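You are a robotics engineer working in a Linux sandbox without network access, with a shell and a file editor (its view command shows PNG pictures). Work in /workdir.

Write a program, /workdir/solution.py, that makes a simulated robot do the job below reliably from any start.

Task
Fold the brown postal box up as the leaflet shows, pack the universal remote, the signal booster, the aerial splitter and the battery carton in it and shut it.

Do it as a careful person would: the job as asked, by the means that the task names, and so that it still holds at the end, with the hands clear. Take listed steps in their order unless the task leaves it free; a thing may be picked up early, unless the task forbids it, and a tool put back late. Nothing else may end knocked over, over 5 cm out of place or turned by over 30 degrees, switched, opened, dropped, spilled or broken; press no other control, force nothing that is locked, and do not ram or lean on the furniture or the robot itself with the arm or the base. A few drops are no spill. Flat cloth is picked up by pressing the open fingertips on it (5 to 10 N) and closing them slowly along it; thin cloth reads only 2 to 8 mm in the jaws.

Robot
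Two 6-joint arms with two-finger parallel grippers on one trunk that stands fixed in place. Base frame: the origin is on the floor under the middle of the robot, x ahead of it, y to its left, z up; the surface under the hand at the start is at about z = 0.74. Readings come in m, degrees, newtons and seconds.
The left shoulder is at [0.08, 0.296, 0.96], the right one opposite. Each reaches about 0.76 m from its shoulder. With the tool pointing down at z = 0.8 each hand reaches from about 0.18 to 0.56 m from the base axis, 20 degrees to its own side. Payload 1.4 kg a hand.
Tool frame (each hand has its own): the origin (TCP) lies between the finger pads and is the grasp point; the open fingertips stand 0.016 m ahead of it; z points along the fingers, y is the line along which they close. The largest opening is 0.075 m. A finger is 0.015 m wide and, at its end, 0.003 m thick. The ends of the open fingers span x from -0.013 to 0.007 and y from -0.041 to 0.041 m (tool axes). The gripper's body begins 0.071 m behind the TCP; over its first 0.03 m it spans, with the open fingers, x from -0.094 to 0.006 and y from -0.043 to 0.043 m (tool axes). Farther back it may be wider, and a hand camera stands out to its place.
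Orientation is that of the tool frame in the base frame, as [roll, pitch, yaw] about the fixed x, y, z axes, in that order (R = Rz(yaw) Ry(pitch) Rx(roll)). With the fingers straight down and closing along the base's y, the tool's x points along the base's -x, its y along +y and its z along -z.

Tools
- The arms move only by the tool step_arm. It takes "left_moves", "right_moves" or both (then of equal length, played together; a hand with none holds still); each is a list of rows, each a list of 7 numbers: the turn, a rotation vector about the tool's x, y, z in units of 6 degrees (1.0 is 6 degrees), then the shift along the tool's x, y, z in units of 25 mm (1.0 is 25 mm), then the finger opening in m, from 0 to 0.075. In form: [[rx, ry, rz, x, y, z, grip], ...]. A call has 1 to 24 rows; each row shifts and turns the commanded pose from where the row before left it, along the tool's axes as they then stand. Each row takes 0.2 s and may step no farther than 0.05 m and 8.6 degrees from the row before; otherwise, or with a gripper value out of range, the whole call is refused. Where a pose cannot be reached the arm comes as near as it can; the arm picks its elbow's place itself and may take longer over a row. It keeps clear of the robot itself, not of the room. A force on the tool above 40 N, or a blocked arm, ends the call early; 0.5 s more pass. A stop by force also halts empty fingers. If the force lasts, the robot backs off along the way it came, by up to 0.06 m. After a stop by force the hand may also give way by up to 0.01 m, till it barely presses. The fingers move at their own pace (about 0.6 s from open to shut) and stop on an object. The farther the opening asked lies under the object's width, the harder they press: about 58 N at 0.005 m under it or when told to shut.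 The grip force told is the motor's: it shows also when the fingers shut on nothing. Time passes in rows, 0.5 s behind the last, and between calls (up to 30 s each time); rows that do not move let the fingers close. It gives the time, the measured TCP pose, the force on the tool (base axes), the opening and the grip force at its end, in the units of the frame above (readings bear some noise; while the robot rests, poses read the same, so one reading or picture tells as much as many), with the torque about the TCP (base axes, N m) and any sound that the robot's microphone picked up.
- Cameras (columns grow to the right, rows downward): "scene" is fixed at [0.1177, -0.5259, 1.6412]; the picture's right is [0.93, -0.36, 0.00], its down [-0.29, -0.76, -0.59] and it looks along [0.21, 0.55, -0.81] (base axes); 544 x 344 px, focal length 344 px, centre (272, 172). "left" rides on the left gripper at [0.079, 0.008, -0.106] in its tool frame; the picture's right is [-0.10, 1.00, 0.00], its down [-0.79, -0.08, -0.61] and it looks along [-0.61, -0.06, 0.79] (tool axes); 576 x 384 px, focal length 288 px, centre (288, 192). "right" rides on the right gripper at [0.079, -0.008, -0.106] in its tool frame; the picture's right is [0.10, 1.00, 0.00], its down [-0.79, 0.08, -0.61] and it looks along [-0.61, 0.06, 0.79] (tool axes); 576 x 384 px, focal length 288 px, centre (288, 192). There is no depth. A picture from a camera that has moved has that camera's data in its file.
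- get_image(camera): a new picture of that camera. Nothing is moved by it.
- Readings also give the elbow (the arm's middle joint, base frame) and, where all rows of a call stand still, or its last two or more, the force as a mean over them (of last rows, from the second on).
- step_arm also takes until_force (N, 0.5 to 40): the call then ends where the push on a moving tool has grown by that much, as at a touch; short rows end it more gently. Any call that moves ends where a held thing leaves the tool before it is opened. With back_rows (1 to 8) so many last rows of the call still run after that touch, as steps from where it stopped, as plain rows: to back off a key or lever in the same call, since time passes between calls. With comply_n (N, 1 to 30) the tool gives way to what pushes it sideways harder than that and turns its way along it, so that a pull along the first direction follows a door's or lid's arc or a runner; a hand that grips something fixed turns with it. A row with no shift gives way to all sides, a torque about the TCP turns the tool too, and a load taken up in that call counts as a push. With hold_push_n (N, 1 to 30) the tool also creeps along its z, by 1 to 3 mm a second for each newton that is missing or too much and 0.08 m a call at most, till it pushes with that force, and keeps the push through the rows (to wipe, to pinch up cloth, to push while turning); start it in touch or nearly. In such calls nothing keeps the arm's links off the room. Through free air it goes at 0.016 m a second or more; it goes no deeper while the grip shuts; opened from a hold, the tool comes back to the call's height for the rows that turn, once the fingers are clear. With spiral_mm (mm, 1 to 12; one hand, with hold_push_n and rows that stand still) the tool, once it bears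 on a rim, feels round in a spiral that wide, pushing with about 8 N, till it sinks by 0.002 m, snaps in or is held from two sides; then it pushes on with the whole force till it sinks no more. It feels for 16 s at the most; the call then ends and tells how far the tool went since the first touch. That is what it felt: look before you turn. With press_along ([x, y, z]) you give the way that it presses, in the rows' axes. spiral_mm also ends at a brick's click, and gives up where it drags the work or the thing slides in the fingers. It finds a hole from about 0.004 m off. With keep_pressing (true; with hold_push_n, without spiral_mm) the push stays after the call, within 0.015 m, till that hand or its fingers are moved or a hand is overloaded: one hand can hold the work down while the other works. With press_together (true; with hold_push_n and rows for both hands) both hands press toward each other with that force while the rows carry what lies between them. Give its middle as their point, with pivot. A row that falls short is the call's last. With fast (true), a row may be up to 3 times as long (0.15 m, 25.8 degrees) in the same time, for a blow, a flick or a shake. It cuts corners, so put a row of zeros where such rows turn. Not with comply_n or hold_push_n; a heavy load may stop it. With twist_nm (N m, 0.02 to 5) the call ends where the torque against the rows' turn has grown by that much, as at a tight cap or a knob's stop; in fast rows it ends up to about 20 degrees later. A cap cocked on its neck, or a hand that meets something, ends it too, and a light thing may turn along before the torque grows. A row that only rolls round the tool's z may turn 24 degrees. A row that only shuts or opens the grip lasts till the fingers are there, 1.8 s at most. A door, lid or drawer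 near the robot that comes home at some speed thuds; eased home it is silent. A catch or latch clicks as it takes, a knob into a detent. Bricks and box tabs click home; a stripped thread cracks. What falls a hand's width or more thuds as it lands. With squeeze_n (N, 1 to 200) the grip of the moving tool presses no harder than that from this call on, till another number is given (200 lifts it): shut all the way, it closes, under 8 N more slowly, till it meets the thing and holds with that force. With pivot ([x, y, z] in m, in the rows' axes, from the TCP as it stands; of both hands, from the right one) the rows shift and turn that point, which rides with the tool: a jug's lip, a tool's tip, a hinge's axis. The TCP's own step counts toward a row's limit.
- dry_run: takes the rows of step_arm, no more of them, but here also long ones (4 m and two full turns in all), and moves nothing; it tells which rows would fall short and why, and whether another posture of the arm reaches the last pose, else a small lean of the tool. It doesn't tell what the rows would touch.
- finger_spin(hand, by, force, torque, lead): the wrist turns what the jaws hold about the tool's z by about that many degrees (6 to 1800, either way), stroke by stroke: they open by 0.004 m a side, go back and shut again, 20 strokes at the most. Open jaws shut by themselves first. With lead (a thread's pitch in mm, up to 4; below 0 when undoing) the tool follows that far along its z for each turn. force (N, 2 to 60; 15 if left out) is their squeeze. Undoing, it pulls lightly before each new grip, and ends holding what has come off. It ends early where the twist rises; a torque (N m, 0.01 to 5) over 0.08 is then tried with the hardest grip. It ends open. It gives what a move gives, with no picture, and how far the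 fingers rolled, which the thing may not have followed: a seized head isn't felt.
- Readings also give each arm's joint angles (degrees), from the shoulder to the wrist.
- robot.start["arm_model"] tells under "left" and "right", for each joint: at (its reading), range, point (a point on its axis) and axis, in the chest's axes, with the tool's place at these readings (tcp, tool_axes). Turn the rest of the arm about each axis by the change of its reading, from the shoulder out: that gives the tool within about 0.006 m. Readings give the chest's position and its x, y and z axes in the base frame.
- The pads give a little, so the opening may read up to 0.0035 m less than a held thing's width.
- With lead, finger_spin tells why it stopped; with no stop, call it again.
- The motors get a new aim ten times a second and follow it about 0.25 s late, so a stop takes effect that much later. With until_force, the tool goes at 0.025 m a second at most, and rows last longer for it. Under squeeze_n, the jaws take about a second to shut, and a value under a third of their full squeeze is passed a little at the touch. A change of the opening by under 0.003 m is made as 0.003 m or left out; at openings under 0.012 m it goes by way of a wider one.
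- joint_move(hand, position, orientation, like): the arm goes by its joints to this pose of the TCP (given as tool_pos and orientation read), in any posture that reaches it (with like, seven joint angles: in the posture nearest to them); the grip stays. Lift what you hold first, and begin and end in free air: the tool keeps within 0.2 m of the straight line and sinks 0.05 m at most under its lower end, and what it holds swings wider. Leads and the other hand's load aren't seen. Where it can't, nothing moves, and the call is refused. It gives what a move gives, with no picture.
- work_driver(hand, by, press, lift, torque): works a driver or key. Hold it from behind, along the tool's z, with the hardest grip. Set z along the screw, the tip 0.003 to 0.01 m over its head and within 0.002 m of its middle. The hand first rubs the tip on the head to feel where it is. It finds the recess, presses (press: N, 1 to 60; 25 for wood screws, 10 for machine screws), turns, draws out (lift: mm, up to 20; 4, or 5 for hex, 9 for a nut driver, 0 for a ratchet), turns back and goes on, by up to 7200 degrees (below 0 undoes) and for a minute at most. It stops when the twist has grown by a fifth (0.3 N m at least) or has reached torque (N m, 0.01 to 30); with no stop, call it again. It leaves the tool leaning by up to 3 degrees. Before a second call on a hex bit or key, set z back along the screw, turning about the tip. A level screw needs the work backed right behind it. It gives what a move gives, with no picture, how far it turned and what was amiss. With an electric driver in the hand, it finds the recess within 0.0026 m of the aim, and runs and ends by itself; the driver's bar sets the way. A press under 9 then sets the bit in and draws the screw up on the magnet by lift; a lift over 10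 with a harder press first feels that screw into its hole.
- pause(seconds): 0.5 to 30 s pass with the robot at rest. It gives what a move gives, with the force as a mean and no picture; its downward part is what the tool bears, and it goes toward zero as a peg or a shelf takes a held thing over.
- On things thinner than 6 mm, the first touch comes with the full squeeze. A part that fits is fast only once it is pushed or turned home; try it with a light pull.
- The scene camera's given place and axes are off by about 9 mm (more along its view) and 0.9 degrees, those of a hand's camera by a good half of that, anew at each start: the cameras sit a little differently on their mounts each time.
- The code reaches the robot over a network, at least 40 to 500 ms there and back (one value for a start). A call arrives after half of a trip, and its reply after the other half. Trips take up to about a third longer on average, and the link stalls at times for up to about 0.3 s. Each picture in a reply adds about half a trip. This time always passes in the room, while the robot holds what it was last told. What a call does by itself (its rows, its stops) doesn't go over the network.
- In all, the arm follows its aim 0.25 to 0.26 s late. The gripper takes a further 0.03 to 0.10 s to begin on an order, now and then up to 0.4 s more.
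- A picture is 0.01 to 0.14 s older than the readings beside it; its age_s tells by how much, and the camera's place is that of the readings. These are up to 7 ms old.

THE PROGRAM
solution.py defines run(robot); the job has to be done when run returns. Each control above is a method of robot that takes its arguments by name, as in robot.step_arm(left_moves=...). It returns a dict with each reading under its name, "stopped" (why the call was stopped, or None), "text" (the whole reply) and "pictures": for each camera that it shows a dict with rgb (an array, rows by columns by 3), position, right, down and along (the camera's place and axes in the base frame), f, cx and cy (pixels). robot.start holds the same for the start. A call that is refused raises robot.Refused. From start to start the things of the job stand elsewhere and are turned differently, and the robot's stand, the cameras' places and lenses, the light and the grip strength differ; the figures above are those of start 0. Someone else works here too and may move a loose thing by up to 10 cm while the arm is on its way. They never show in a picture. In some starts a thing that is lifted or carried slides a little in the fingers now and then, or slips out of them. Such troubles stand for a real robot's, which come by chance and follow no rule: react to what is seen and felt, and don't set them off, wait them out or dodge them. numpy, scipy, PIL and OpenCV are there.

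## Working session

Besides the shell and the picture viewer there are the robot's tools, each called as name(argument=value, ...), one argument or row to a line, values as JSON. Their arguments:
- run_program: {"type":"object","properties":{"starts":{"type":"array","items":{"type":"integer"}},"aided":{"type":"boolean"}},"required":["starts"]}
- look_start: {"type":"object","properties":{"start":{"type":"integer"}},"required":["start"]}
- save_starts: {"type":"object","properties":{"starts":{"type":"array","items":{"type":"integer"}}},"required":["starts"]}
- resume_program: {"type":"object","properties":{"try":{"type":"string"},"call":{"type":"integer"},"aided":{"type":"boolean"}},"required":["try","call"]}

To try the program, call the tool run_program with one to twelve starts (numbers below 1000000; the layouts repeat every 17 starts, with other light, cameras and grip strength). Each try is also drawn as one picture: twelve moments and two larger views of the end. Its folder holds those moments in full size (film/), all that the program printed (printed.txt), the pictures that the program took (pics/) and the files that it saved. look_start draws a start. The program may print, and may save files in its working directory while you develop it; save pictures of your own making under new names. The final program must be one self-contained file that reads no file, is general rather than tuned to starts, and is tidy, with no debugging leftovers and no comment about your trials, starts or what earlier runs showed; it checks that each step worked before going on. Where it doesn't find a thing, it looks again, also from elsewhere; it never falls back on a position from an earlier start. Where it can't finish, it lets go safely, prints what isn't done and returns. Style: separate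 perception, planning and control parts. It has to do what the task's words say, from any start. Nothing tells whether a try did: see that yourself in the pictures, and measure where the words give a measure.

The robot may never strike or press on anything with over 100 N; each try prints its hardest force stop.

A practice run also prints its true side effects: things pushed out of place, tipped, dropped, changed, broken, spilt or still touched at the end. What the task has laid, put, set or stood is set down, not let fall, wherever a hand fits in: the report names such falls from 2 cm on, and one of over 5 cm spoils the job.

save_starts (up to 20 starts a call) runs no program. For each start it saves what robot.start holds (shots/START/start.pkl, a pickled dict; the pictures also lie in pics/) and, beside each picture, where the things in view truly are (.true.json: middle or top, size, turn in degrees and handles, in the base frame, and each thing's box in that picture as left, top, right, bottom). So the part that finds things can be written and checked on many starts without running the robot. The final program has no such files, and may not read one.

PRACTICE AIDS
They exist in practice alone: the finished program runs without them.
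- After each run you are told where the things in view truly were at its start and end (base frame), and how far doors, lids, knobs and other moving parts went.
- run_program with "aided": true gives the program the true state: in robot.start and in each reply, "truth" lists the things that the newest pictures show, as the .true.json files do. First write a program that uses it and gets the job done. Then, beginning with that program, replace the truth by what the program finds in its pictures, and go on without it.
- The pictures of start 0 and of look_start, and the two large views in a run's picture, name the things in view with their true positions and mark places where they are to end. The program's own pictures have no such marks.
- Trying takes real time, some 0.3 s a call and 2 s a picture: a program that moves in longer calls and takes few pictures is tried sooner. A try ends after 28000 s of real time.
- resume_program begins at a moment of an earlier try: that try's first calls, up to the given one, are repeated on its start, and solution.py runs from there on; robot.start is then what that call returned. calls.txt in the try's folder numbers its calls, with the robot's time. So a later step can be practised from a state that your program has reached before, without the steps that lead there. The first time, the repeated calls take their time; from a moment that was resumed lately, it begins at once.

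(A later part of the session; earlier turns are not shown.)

```bash
cd /workdir && ls && wc -l src/*.py && mkdir -p backup/src_054 && cp src/*.py backup/src_054/
```

```text
backup
dev
pics
runs
shots
solution.py
src
start0
tmp
  217 src/control.py
  460 src/folding.py
   96 src/geometry.py
  166 src/handling.py
   89 src/job.py
  146 src/models.py
  435 src/perception.py
  238 src/planning.py
  143 src/surveying.py
 1990 total
```

```bash
cd /workdir && cat src/folding.py
```

```text
from handling import *

# ======================================================================================================================
# Steps: folding the box
# ======================================================================================================================


class Hold:
    """A shut hand that presses the box down at a spot while the other one works."""

    def __init__(self, w, arm, spot, tilt=32, push=20):
        self.w, self.arm, self.spot, self.push = w, arm, spot, push
        self.R = tool(EX, EY if arm is w.front_hand else -EY, tilt)

    def at(self, height, push=0.0):
        return self.w.aim(self.spot + vec(z=height), self.R, grip=0, force=vec(z=-push))

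    def __enter__(self):
        self.w.travel({self.arm: self.at(75)})
        self.w.move({self.arm: self.at(12)})
        self.w.move({self.arm: [self.at(3), self.at(3, self.push)]}, step=0.006)
        return self

    def __exit__(self, trouble, *_):
        if trouble is None:
            self.w.move({self.arm: [self.at(3), self.at(12)]}, step=0.01)
            self.w.move({self.arm: [self.at(70), Aim(shifted(self.at(100).T, -0.04 * self.at(0).T[:3, 2] * [1, 1, 0]))]})


def slide_box(w, goal, push=10):
    """Slides the box over the table under one fingertip of each hand."""
    spots = {w.front_hand: (vec(22, -32, 3), tool(EX, EY, 25)), w.lid_hand: (vec(20, 190, 3), tool(EX, -EY, 20))}
    if w.packed:
        spots = {w.front_hand: (vec(20, 105, 3), tool(EX, EY, 22)), w.lid_hand: (vec(20, 245, 3), tool(EX, -EY, 22))}

    def aims(frame, height=0, force=0.0, ahead=None):
        result = {}
        for arm, (spot, R) in spots.items():
            place = apply(frame, (spot + vec(z=height)) * MM)
            drag = 0 if ahead is None else 0.6 * unit(apply(ahead, spot * MM) - place + 1e-9)
            result[arm] = w.aim(apply(inv(w.box), place) / MM, w.box[:3, :3].T @ goal[:3, :3] @ R, grip=0)
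            result[arm].force = force * (drag - EZ)
        return result

    def through(*stages):
        return {arm: [stage[arm] for stage in stages] for arm in spots}

    w.rise(*spots)
    w.travel(aims(w.box, 75), rest=2)
    w.look(w.lid_hand)
    start, (distance, angle) = w.box, gap(w.box, goal)
    shares = np.linspace(0, 1, int(max(distance / 0.012, angle / 3)) + 2)[1:]
    w.move(aims(start, 9))
    w.move(through(aims(start), aims(start, force=push)), step=0.006)
    w.move(through(*[aims(blend(start, goal, t), 0, push, blend(start, goal, t + 0.01)) for t in shares]), step=0.015, rest=2)
    w.move(through(aims(goal, force=push), aims(goal), aims(goal, 9)), step=0.01)
    w.move(aims(goal, 140), rest=2)
    w.box = goal
    try:
        w.look(w.lid_hand, slide=(0.01, 2.5))
    except Trouble:
        find_box_again(w)


def bring_box(w, goal):
    """Slides the box to a place. The fingertips slip on it, so they are led a little beyond."""
    middle, lost = vec(20, 80) * MM, vec()
    for slid in range(6):
        distance, angle = gap(w.box, goal)
        if max(distance / 0.016, angle / 5) < (1.8 if w.packed else 0.75 if slid else 1):
            return
        centre, way = apply(goal, middle), unit(apply(goal, middle) - apply(w.box, middle) + 1e-9)
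        turn = rot(EZ, np.clip(0.45 * wrap(heading(goal[:, 1]) - heading(w.box[:, 1])), -10, 10))
        target = pose(centre - turn @ centre + way * np.clip(0.55 * lost @ way, 0, 0.012), turn) @ goal
        slide_box(w, target)
        lost = apply(target, middle) - apply(w.box, middle)
    if gap(w.box, goal)[0] > 0.03 or gap(w.box, goal)[1] > 8:
        raise Trouble('the box does not slide to its place')


def lift_edge(w, arm, name, edge, inward, along, top=24):
    """Gives a flat panel a first bend: one finger pins the card down while the other pinches its edge and rolls it up."""
    def at(roll, opening, grip, force, z=3, inset=72):
        R = tool(along, -inward, roll)
        return w.aim(edge + inward * inset + vec(z=z), R, pad(R, -inward, (opening + 3) * MM), grip * MM, vec(z=-force))

    rows = [(-3.4, 73, 72), (-2.8, 71, 69), (-2.2, 70, 66), (-1.6, 70, 63), (-1, 70, 60), (0, 70, 57), (2, 70, 0), (5, 69, 0)]
    rows += [(roll, 69 - roll ** 2 / 150, 0) for roll in np.linspace(5, top, int(top / 4.5))[1:]]
    for push in (26, 28, 29, 30):
        w.travel({arm: at(-3, 75, 75, 0, 75, 74)})
        for z in (16, 10):
            w.move({arm: at(-3, 75, 75, 0, z, 74)}, rest=2)
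            w.look(arm)
        w.move({arm: [at(-3, 75, 75, 0, inset=74), at(-4, 75, 75, push, inset=74)]}, step=0.004)
        w.move({arm: [at(*row, push) for row in rows]}, squeeze_n=10)
        slipped = arm.opening < 0.05
        w.move({arm: [at(top, 70, 75, push / 2, 3, 70), at(top, 75, 75, 0, 3, 70), at(top - 5, 75, 75, 0, 12, 68),
                      at(20, 75, 75, 0, 22, 70), at(28, 75, 75, 0, 20, 100)]}, rest=2, squeeze_n=200)
        w.expect({name: 0}, 5)
        w.look(arm, [{name: angle} for angle in (0, 12, 26)], slide=(0.008, 2.0) if slipped else (0.002, 0.7))
        if w.folds[name] > (9 if slipped else 6):
            return
    raise Trouble(f'the edge of the {name} does not come up')


class Panel:
    """A side, a wing or the flap: a panel that is raised by a finger's pad and bent well past its angle."""

    def __init__(self, w, name, arm, hinge, inward, depth, along):
        self.w, self.name, self.arm, self.hinge, self.inward, self.depth, self.along = w, name, arm, hinge, inward, depth, along
        self.R = tool(along, inward, 8) if name == 'flap' else tool(along, 8 * inward - 15 * along, 17)
        self.point = pad(self.R, inward)

    def start(self):
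        """The first bend, unless the panel has it already."""
        edge = self.hinge - self.inward * self.depth - self.along * (0 if self.name == 'flap' else 7)
        if self.w.folds[self.name] <= 6:
            lift_edge(self.w, self.arm, self.name, edge, self.inward, self.along)
        else:
            self.w.travel({self.arm: self.beside(self.w.folds[self.name], -60, 9)})

    def beside(self, angle, overlap, back=0.0, push=0.0):
        """The pad on the panel's edge, its end reaching `overlap` below it."""
        c, s = cos_sin(angle)
        place = self.hinge - self.inward * (self.depth * c + 1.5 * s + back) + vec(z=1.5 + max(self.depth * s - overlap, 0.5))
        return self.w.aim(place, self.R, self.point, OPEN, self.inward * push)

    def on(self, angle, push=0.0, back=0.0):
        """The finger on the panel's outer face."""
        spot = (self.hinge - self.inward * (self.depth - 11))[:2]
        place, normal = against(self.name, {**self.w.folds, self.name: angle}, spot, self.R, self.point)
        return self.w.aim(place - back * normal, self.R, self.point, OPEN, normal * push)

    def ready(self):
        if self.w.folds[self.name] < 45:
            self.w.move({self.arm: self.beside(self.w.folds[self.name], -15, 9)})

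    def bend(self, angle, push, rest):
        """Raises the panel, bends it to that angle for `rest` rows and lets it spring back."""
        w, arm, start = self.w, self.arm, self.w.folds[self.name]
        if start < 70:
            w.move({arm: [self.beside(start, -15, 9), self.beside(start, 0, 9)]}, rest=2)
            w.look(arm)
            start = w.folds[self.name]
            overlap = min(14, self.depth * cos_sin(start)[1] - 1)
            w.move({arm: self.beside(start, overlap + 2, 7)}, rest=2)
            way = [self.beside(start, overlap + 2, 2), self.beside(start, overlap, 0, 4)]
            way += [self.beside(a, np.interp(a, [start, start + 40], [overlap, 14]), 0, 4) for a in np.arange(start + 7, 80, 9)]
        else:
            w.move({arm: self.beside(start - 10, -20, 10)})
            way = [self.beside(start - 10, 14, 10)]
        way += [self.on(a, np.interp(a, [90, 135, max(angle, 136)], [4, 6, push])) for a in np.linspace(90, angle, 8)]
        w.move({arm: way}, step=0.012, rest=rest)
        w.move({arm: [self.on(a, 0, 3) for a in np.arange(angle - 10, 85, -15)] + [self.on(78, 0, 8)]}, step=0.015)

    def measure(self, expected):
        """The panel's angle, from where its top edge stands out against the table."""
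        w = self.w
        w.move({self.arm: [self.beside(78, -45, 8),
                           w.aim(self.hinge + self.inward * 45 + self.along * 10 + vec(z=100), tool(self.along))]}, rest=2)
        w.expect({self.name: expected}, 8)
        w.look(self.arm, [{self.name: angle} for angle in (expected, 60, 30, 8)], slide=(0.002, 0.7))
        return w.folds[self.name]


def raise_side(w, s):
    side = Panel(w, named('side', s), w.front_hand, vec(s * 101.5, -25), vec(-s), 49.3, -EY)
    w.travel({w.lid_hand: w.aim(vec(20, 150, 110), tool(EX, -EY, 32), grip=0)})
    side.start()
    side.ready()
    with Hold(w, w.lid_hand, vec(10, 55)):
        for angle, push, rest in ((156, 20, 14), (160, 25, 20), (163, 28, 24)):
            side.bend(angle, push, rest)
            w.expect({named('front ear', s): -33, named('back ear', s): -33}, 8)
            if side.measure(87) > 82:
                return
    raise Trouble(f'the {side.name} does not stay up')


def fold_ear(w, arm, s, end, top=160):
    """Sweeps an ear round into the box with the outer finger's pad."""
    name, side = named('front ear' if end < 0 else 'back ear', s), named('side', s)

    def at(angle, up=0.0, push=0.0, opening=None):
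        lean = np.interp(angle, [50, 150], [5, -14]) + np.interp(angle, [30, 70, 110, 150], [0, 1, 1, 0]) * (90 - w.folds[side])
        R = rot(EY, s * lean) @ tool(end * EY, -end * EY, 38)
        opening = opening or np.interp(angle, [-30, 10, 70, 110], [0.065, 0.04, 0.03, 0.014])
        point = pad(R, vec(-s), opening)
        spot = (s * 116, end * np.interp(angle, [10, 60, 110, 150], [122, 117, 117, 121]))
        place, normal = against(name, {**w.folds, name: angle}, spot, R, point)
        return w.aim(place + vec(z=up), R, point, opening, normal * push)

    angles = np.r_[np.arange(-40, 100, 14), np.linspace(100, top, 6)]
    for _ in range(3):
        w.travel({arm: at(-55, 60)}, rest=2)
        w.look(arm)
        w.move({arm: [at(-55)] + [at(a, push=np.interp(a, [-40, 0, 160], [0, 1.5, 3])) for a in angles]}, step=0.015, rest=3)
        w.move({arm: [at(top - back, up, 0, 0.014) for back, up in ((15, 5), (35, 12), (55, 25), (65, 70))]}, step=0.02, rest=2)
        w.expect({side: w.folds[side] - 4, name: 10}, 5)
        shot = w.look(arm, [{name: angle} for angle in (88, 10, -33)])
        w.folds[name] = find_fold(shot, inv(w.box) @ shot.camera, w.folds, name, np.arange(-44, 125, 3))
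        if w.folds[name] > 72:
            return
    raise Trouble(f'the {name} does not stay in')


def square_side(w, arm, s):
    """Nudges a side, which the ears have drawn outward, upright again."""
    R = tool(EY, -EY, 30)

    def at(x, z, push=0.0):
        return w.aim(vec(s * x, 25, z), R, pad(R, vec(-s), 0.04), 0.04, vec(-s * push))

    w.move({arm: [at(122, 85), at(122, 33)]})
    w.move({arm: [at(108, 33), at(101, 33, 3)]}, step=0.008, rest=3)
    w.move({arm: [at(118, 33), at(118, 85)]})
    w.expect({named('side', s): 88}, 4)


def fold_ears(w):
    for end, worker, holder, spot in ((-1, w.front_hand, w.lid_hand, vec(20, 60)), (1, w.lid_hand, w.front_hand, vec(22, -32))):
        todo = [s for s in (-1, 1) if w.folds[named('front ear' if end < 0 else 'back ear', s)] <= 72]
        if todo:
            w.travel({worker: w.aim(vec(0, end * 170, 120), tool(end * EY, -end * EY, 20))})
            with Hold(w, holder, spot):
                for s in todo:
                    fold_ear(w, worker, s, end)
                w.rise(worker)


def square_sides(w):
    arm = w.lid_hand
    view = w.aim(vec(0, 90, 170), tool(EY), grip=OPEN)
    w.travel({arm: view})
    with Hold(w, w.front_hand, vec(22, -30)):
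        todo = (1, -1)
        for _ in range(3):
            for s in todo:
                square_side(w, arm, s)
            w.travel({arm: view}, rest=2)
            w.look(arm)
            todo = [s for s in (1, -1) if w.folds[named('side', s)] < 84]
            if not todo:
                return
    raise Trouble('the sides lean outward')


FRONT_STATES = [dict(front=front, rim=rim, inner=inner) for front, rim, inner in (
    (0, 0, 0), (0, 5, 9), (25, 8, 12), (45, 15, 20), (50, 40, 15), (52, 51, 64), (70, 60, 80), (89, 82, 97))]


def at_front(w, y, z, tilt, opening, force=(0, 0, 0), grip=None):
    """The front hand with the end of its inner finger at y, z."""
    R = tool(EX, EY, tilt)
    return w.aim(vec(12, y, z), R, pad(R, -EY, opening * MM), opening * MM if grip is None else grip, force)


def roll_front(w, arm):
    """Scoops the front wall up and rolls its upper part over the ears."""
    def rising(angle, back=0.0, up=0.0, push=0.0):
        T = panel_poses({**w.folds, 'front': angle})['inner']
        _, y, z = apply(T, vec(0, -162, -6) * MM) / MM
        return at_front(w, y - back, max(z, 2) + up, np.interp(angle, [30, 90], [35, 22]), 0, T[:3, 2] * push)

    def rolling(angle, opening):
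        (c, s), off = cos_sin(angle), np.interp(angle, [0, 90], [5, 1.5])
        return at_front(w, -79 + 32 * s - off * c, 53 + 32 * c + off * s, 24, opening,
                        vec(0, c, -s) * np.interp(angle, [0, 40], [3, 5]))

    start, bent = max(w.folds['front'] - 10, 0), w.folds['rim'] + w.folds['inner']
    w.move({arm: [rising(start, 42, 50), rising(start, 38, 6)]}, rest=2)
    w.look(arm)
    w.move({arm: [rising(start, 33), rising(start, 13)] + [rising(a, push=2.5) for a in np.linspace(start + 10, 88, 9)]},
           step=0.015, rest=1)
    rows = ((15, 0), (30, 20), (45, 35), (60, 45), (75, 50), (85, 52))
    w.move({arm: [rolling(angle, opening) for angle, opening in rows if angle > bent - 5]}, step=0.01, rest=1)


def right_front(w, arm):
    """Pushes a front wall that is rolled over, but has sprung outward, upright between the open fingers."""
    def at(angle, up=0.0, push=0.0):
        (c, s), (across, rise) = cos_sin(angle), 75 * np.array(cos_sin(36))
        return at_front(w, -81.7 - 34 * c - 3 * s + across, 34 * s + rise + up, 36, 75, vec(y=push))

    start = max(w.folds['front'] - 22, 15)
    w.move({arm: [at(start, 50), at(start)]}, rest=2)
    w.move({arm: [at(a, 0, 4) for a in np.linspace(start + 15, 90, 6)] + [at_front(w, -46, 66, 32, 47, (0, 2, -2))]}, step=0.01, rest=1)


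def tuck_front(w, arm):
    """Folds the inner wall down between the fingers."""
    at = partial(at_front, w)
    w.move({arm: [at(-46, 50, 22, 44, (0, 0, -5)), at(-46, 40, 16, 40, (0, 0, -5))]}, step=0.004, rest=1)
    if arm.force[2] > 18:
        raise Trouble('the inner wall does not fold down')
    w.move({arm: [at(-46, 25, 8, 38, (0, 0, -4)), at(-47, 10, 0, 36, (0, 0, -2))]}, step=0.005, rest=2)
    w.move({arm: [at(-55, 10, 0, 28), at(-61, 10, 0, 22)]}, step=0.003, rest=2)


def lock_front(w, arm):
    """Clamps the double wall, strokes the tabs into the mouths of their slots and presses them home from above."""
    def around(y, z, opening, push=0.0, grip=None):
        return at_front(w, y + opening / 2, z, 0, opening, (0, 0, -push), grip)

    def on_top(y, z, push=0.0):
        return w.aim(vec(12, y, z), tool(unit(EX + EY)), grip=0, force=vec(z=-push))

    wall = -78.3
    for aside in (4, 6, 2):
        w.move({arm: around(wall, 11, 9.8, grip=0)}, step=0.003, rest=5)
        wall = apply(inv(w.box), apply(arm.pose(), TIP))[1] / MM
        let_go(w, arm, 0.017)
        w.move({arm: around(wall, 18, 17)}, rest=1)
        w.move({arm: around(wall, 18, 9.8, grip=0)}, rest=7, squeeze_n=14)
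        w.move({arm: around(wall, 9, 9.8, 20, grip=0)}, step=0.003, rest=3)
        w.move({arm: around(wall, 11, 9.8, grip=0)}, rest=1)
        let_go(w, arm, 0.022)
        w.move({arm: [around(wall, 64, 22), on_top(wall + aside, 64)]}, rest=1)
        w.move({arm: [on_top(wall + aside, z, push) for z, push in ((54, 0), (52, 12), (52, 27))]}, step=0.004, rest=3)
        w.move({arm: [on_top(wall + aside, z) for z in (54, 68)]})
        if w.clicks >= 2:
            break
        w.move({arm: [around(wall + 8, 68, 40), around(wall + 8, 12, 40)]}, step=0.012, rest=1)
        w.move({arm: around(wall + 6, 11, 22)}, step=0.003, rest=2)
    w.rise(arm)


def fold_front(w):
    arm = w.front_hand
    w.travel({w.lid_hand: w.aim(vec(20, 150, 110), tool(EX, -EY, 32), grip=0)})
    if w.folds['front'] + w.folds['rim'] + w.folds['inner'] <= 6:
        lift_edge(w, arm, 'inner', vec(18, -185.3), EY, EX, top=33)
    w.travel({arm: at_front(w, -190, 45 + 90 * cos_sin(w.folds['front'])[1], 30, 0)})
    with Hold(w, w.lid_hand, vec(20, 15)):
        (roll_front if w.folds['rim'] + w.folds['inner'] < 80 else right_front)(w, arm)
        tuck_front(w, arm)
        lock_front(w, arm)
    if w.clicks < 2:
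        raise Trouble('the tabs of the front wall have not clicked')
    w.expect(dict.fromkeys(('front', 'rim', 'inner', 'side+', 'side-', 'front ear+', 'front ear-'), 89), 2)


def fold_lid_panel(w, panel, attempts, expected, least):
    w.travel({w.front_hand: w.aim(vec(15, 60, 130), tool(EX, EY, 32), grip=0)})
    panel.start()
    panel.ready()
    with Hold(w, w.front_hand, vec(15, 150)):
        for attempt in attempts:
            panel.bend(*attempt)
            if panel.measure(expected) > least:
                return
    raise Trouble(f'the {panel.name} does not stay up')


def fold_wing(w, s):
    wing = Panel(w, named('wing', s), w.lid_hand, vec(s * 96.8, 238), vec(-s), 41.6, EY)
    fold_lid_panel(w, wing, ((165, 11, 10), (168, 14, 18), (172, 18, 24)), 95, 91)


def fold_flap(w):
    """The flap is left short of square: it then presses on the front wall from inside and keeps the lid shut."""
    flap = Panel(w, 'flap', w.lid_hand, vec(15, 283.5), -EY, 41.5, EX)
    fold_lid_panel(w, flap, ((128, 6, 6), (134, 6, 8), (142, 7, 10)), 68, 60)


# ======================================================================================================================
# Steps: shutting the lid
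# ======================================================================================================================

LID_STATES = [dict(back=back, lid=lid, flap=flap) for back, lid, flap in (
    (88, 92, 88), (86, 84, 80), (80, 65, 68), (65, 50, 68), (50, 40, 68), (32, 18, 66), (13, 7, 66), (0, 0, 66))]


def swing_lid(w, arm):
    """Swings the lid up by a wing and back, which leaves it far enough off the table for a finger to get under it."""
    def at(angle, grip, up=0):
        back = np.interp(angle, [0, 20, 50, 90], [0, 13, 32, 54])
        wing = panel_poses({**w.folds, 'back': back, 'lid': angle - back})['wing+']
        return w.aim(apply(wing, vec(116, 228, 1.5) * MM) / MM + vec(z=up), tool(EY, -EY, 34 - angle), grip=grip)

    w.travel({arm: at(0, 0.04, 50)}, rest=2)
    w.look(arm)
    w.move({arm: [at(0, 0.04), at(0, 0)]}, rest=4)
    w.move({arm: [at(a, 0) for a in np.linspace(6, 52, 8)]}, step=0.025, rest=3)
    w.move({arm: [at(a, 0) for a in np.linspace(52, 20, 5)] + [at(20, 0.04)]}, step=0.025, rest=3)
    w.move({arm: at(20, 0.04, 90)}, rest=1)
    w.expect({'back': 13, 'lid': 7}, 4)
    w.expect({'wing+': w.folds['wing+'] - 3}, 4)


def sweep_lid(w, arm):
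    """Gets under the lid and sweeps it over: the back wall comes upright and the lid hangs over the box."""
    R = tool(EX, -EY, 45)

    def under(back, lid, spot):
        place, normal = against('lid', {**w.folds, 'back': back, 'lid': lid}, (0, spot), R, TIP)
        return w.aim(place, R, grip=0, force=normal)

    rows = [(13, 7, 262), (22, 13, 262), (32, 18, 262), (43, 24, 260), (56, 28, 255), (68, 28, 235), (78, 30, 215),
            (85, 37, 212), (88, 47, 212), (88, 58, 212)]
    way = [under(*row) for row in rows if row[0] + row[1] > min(w.folds['back'] + w.folds['lid'] - 35, 90)]
    w.travel({arm: w.aim(vec(0, 318, 140), R, grip=0)}, rest=1)
    if len(way) == len(rows):
        way = [w.aim(vec(0, 312, 40), R), w.aim(vec(0, 305, 7), R), w.aim(vec(0, 275, 6), R)] + way
    w.move({arm: way}, step=0.025, rest=1)
    w.expect({'back': 89}, 2)
    w.expect({'lid': 55}, 5)


def astride(w, lid, flap, lever=28, push=(0, 0), up=0.0):
    """One finger's end on the lid and the other's on the flap, for these fold angles."""
    poses = panel_poses({**w.folds, 'back': 88.5, 'lid': lid, 'flap': flap})
    upper, lower = (apply(poses[name], vec(0, y) * MM) / MM + vec(z=up) for name, y in (('lid', 263.5), ('flap', 283.5 + lever)))
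    span = upper - lower
    return w.aim(upper - span / 2, tool(EX, EY, heading(span[1:])), grip=np.linalg.norm(span) * MM, force=(0, push[0], -push[1]))


def shut_lid(w):
    front, back = w.front_hand, w.lid_hand
    stand_by(w, back)
    rim = Hold(w, front, vec(0, -79.5, 49), tilt=42, push=14)
    w.travel({front: rim.at(50)}, rest=2)
    w.look(front)
    rim.__enter__()
    if w.folds['back'] + w.folds['lid'] < 16:
        swing_lid(w, back)
    sweep_lid(w, back)

    upright = tool(EX, EY, 25)
    w.move({front: [rim.at(3), w.aim(rim.spot + vec(0, -15, 12), rim.R), w.aim(vec(0, -125, 100), upright),
                    w.aim(vec(0, -110, 165), upright, grip=0.05)]}, step=0.025, rest=2)
    w.look(front)
    w.move({front: [astride(w, 55, 60, 38, up=25)] + [astride(w, lid, 60, 33, (0, 1)) for lid in (56, 61, 66)]}, step=0.01, rest=2)
    w.expect({'lid': 66}, 4)

    def behind(y, z, push=0.0):
        return w.aim(vec(0, y, z), tool(EX, -EY, 22), force=vec(z=-push))

    w.move({back: [Aim(shifted(back.pose(), w.box[:3, :3] @ vec(0, 0.08, 0.02))), behind(135, 70), behind(116, 22)]}, rest=2)
    w.look(back)
    w.move({back: [behind(95, 7), behind(80, 5), behind(80, 0), behind(80, 0, 20)]}, step=0.008, rest=1)

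    w.move({front: [astride(w, 66, flap, 28, (push, 1)) for flap, push in ((68, 0), (78, 1), (88, 2.5), (98, 4), (108, 5), (120, 6))]},
           step=0.006, rest=3)
    w.move({front: [astride(w, *row) for row in ((70, 120, 28, (6, 1.5)), (74, 118, 27, (6, 1.5)), (78, 116, 25, (6, 2)),
                                                 (80.5, 112, 21, (6, 3)), (83, 106, 16, (6, 4)))]}, step=0.008, rest=2)
    w.move({front: [astride(w, *row) for row in ((83.5, 75, 18, (2, 4)), (84, 45, 26, (0, 4)), (85, 20, 36, (0, 4)))]},
           step=0.008, rest=2)
    w.move({front: [astride(w, lid, 20, 38, (0, 4)) for lid in (88, 92)]}, step=0.006, rest=4)
    w.move({front: [astride(w, 92, 20, 38, up=up) for up in (5, 30, 90)]}, step=0.015)
    w.move({back: [behind(80, 0), behind(100, 12), behind(150, 110)]}, step=0.02)
    check_lid(w)


def check_lid(w):
    stand_by(w, *w.arms.values())
    w.expect(LID_STATES[0], 6)
    look_over(w, w.lid_hand, 40, LID_STATES)
    if w.folds['back'] < 80 or w.folds['back'] + w.folds['lid'] < 175:
        raise Trouble('the lid does not stay shut')
```

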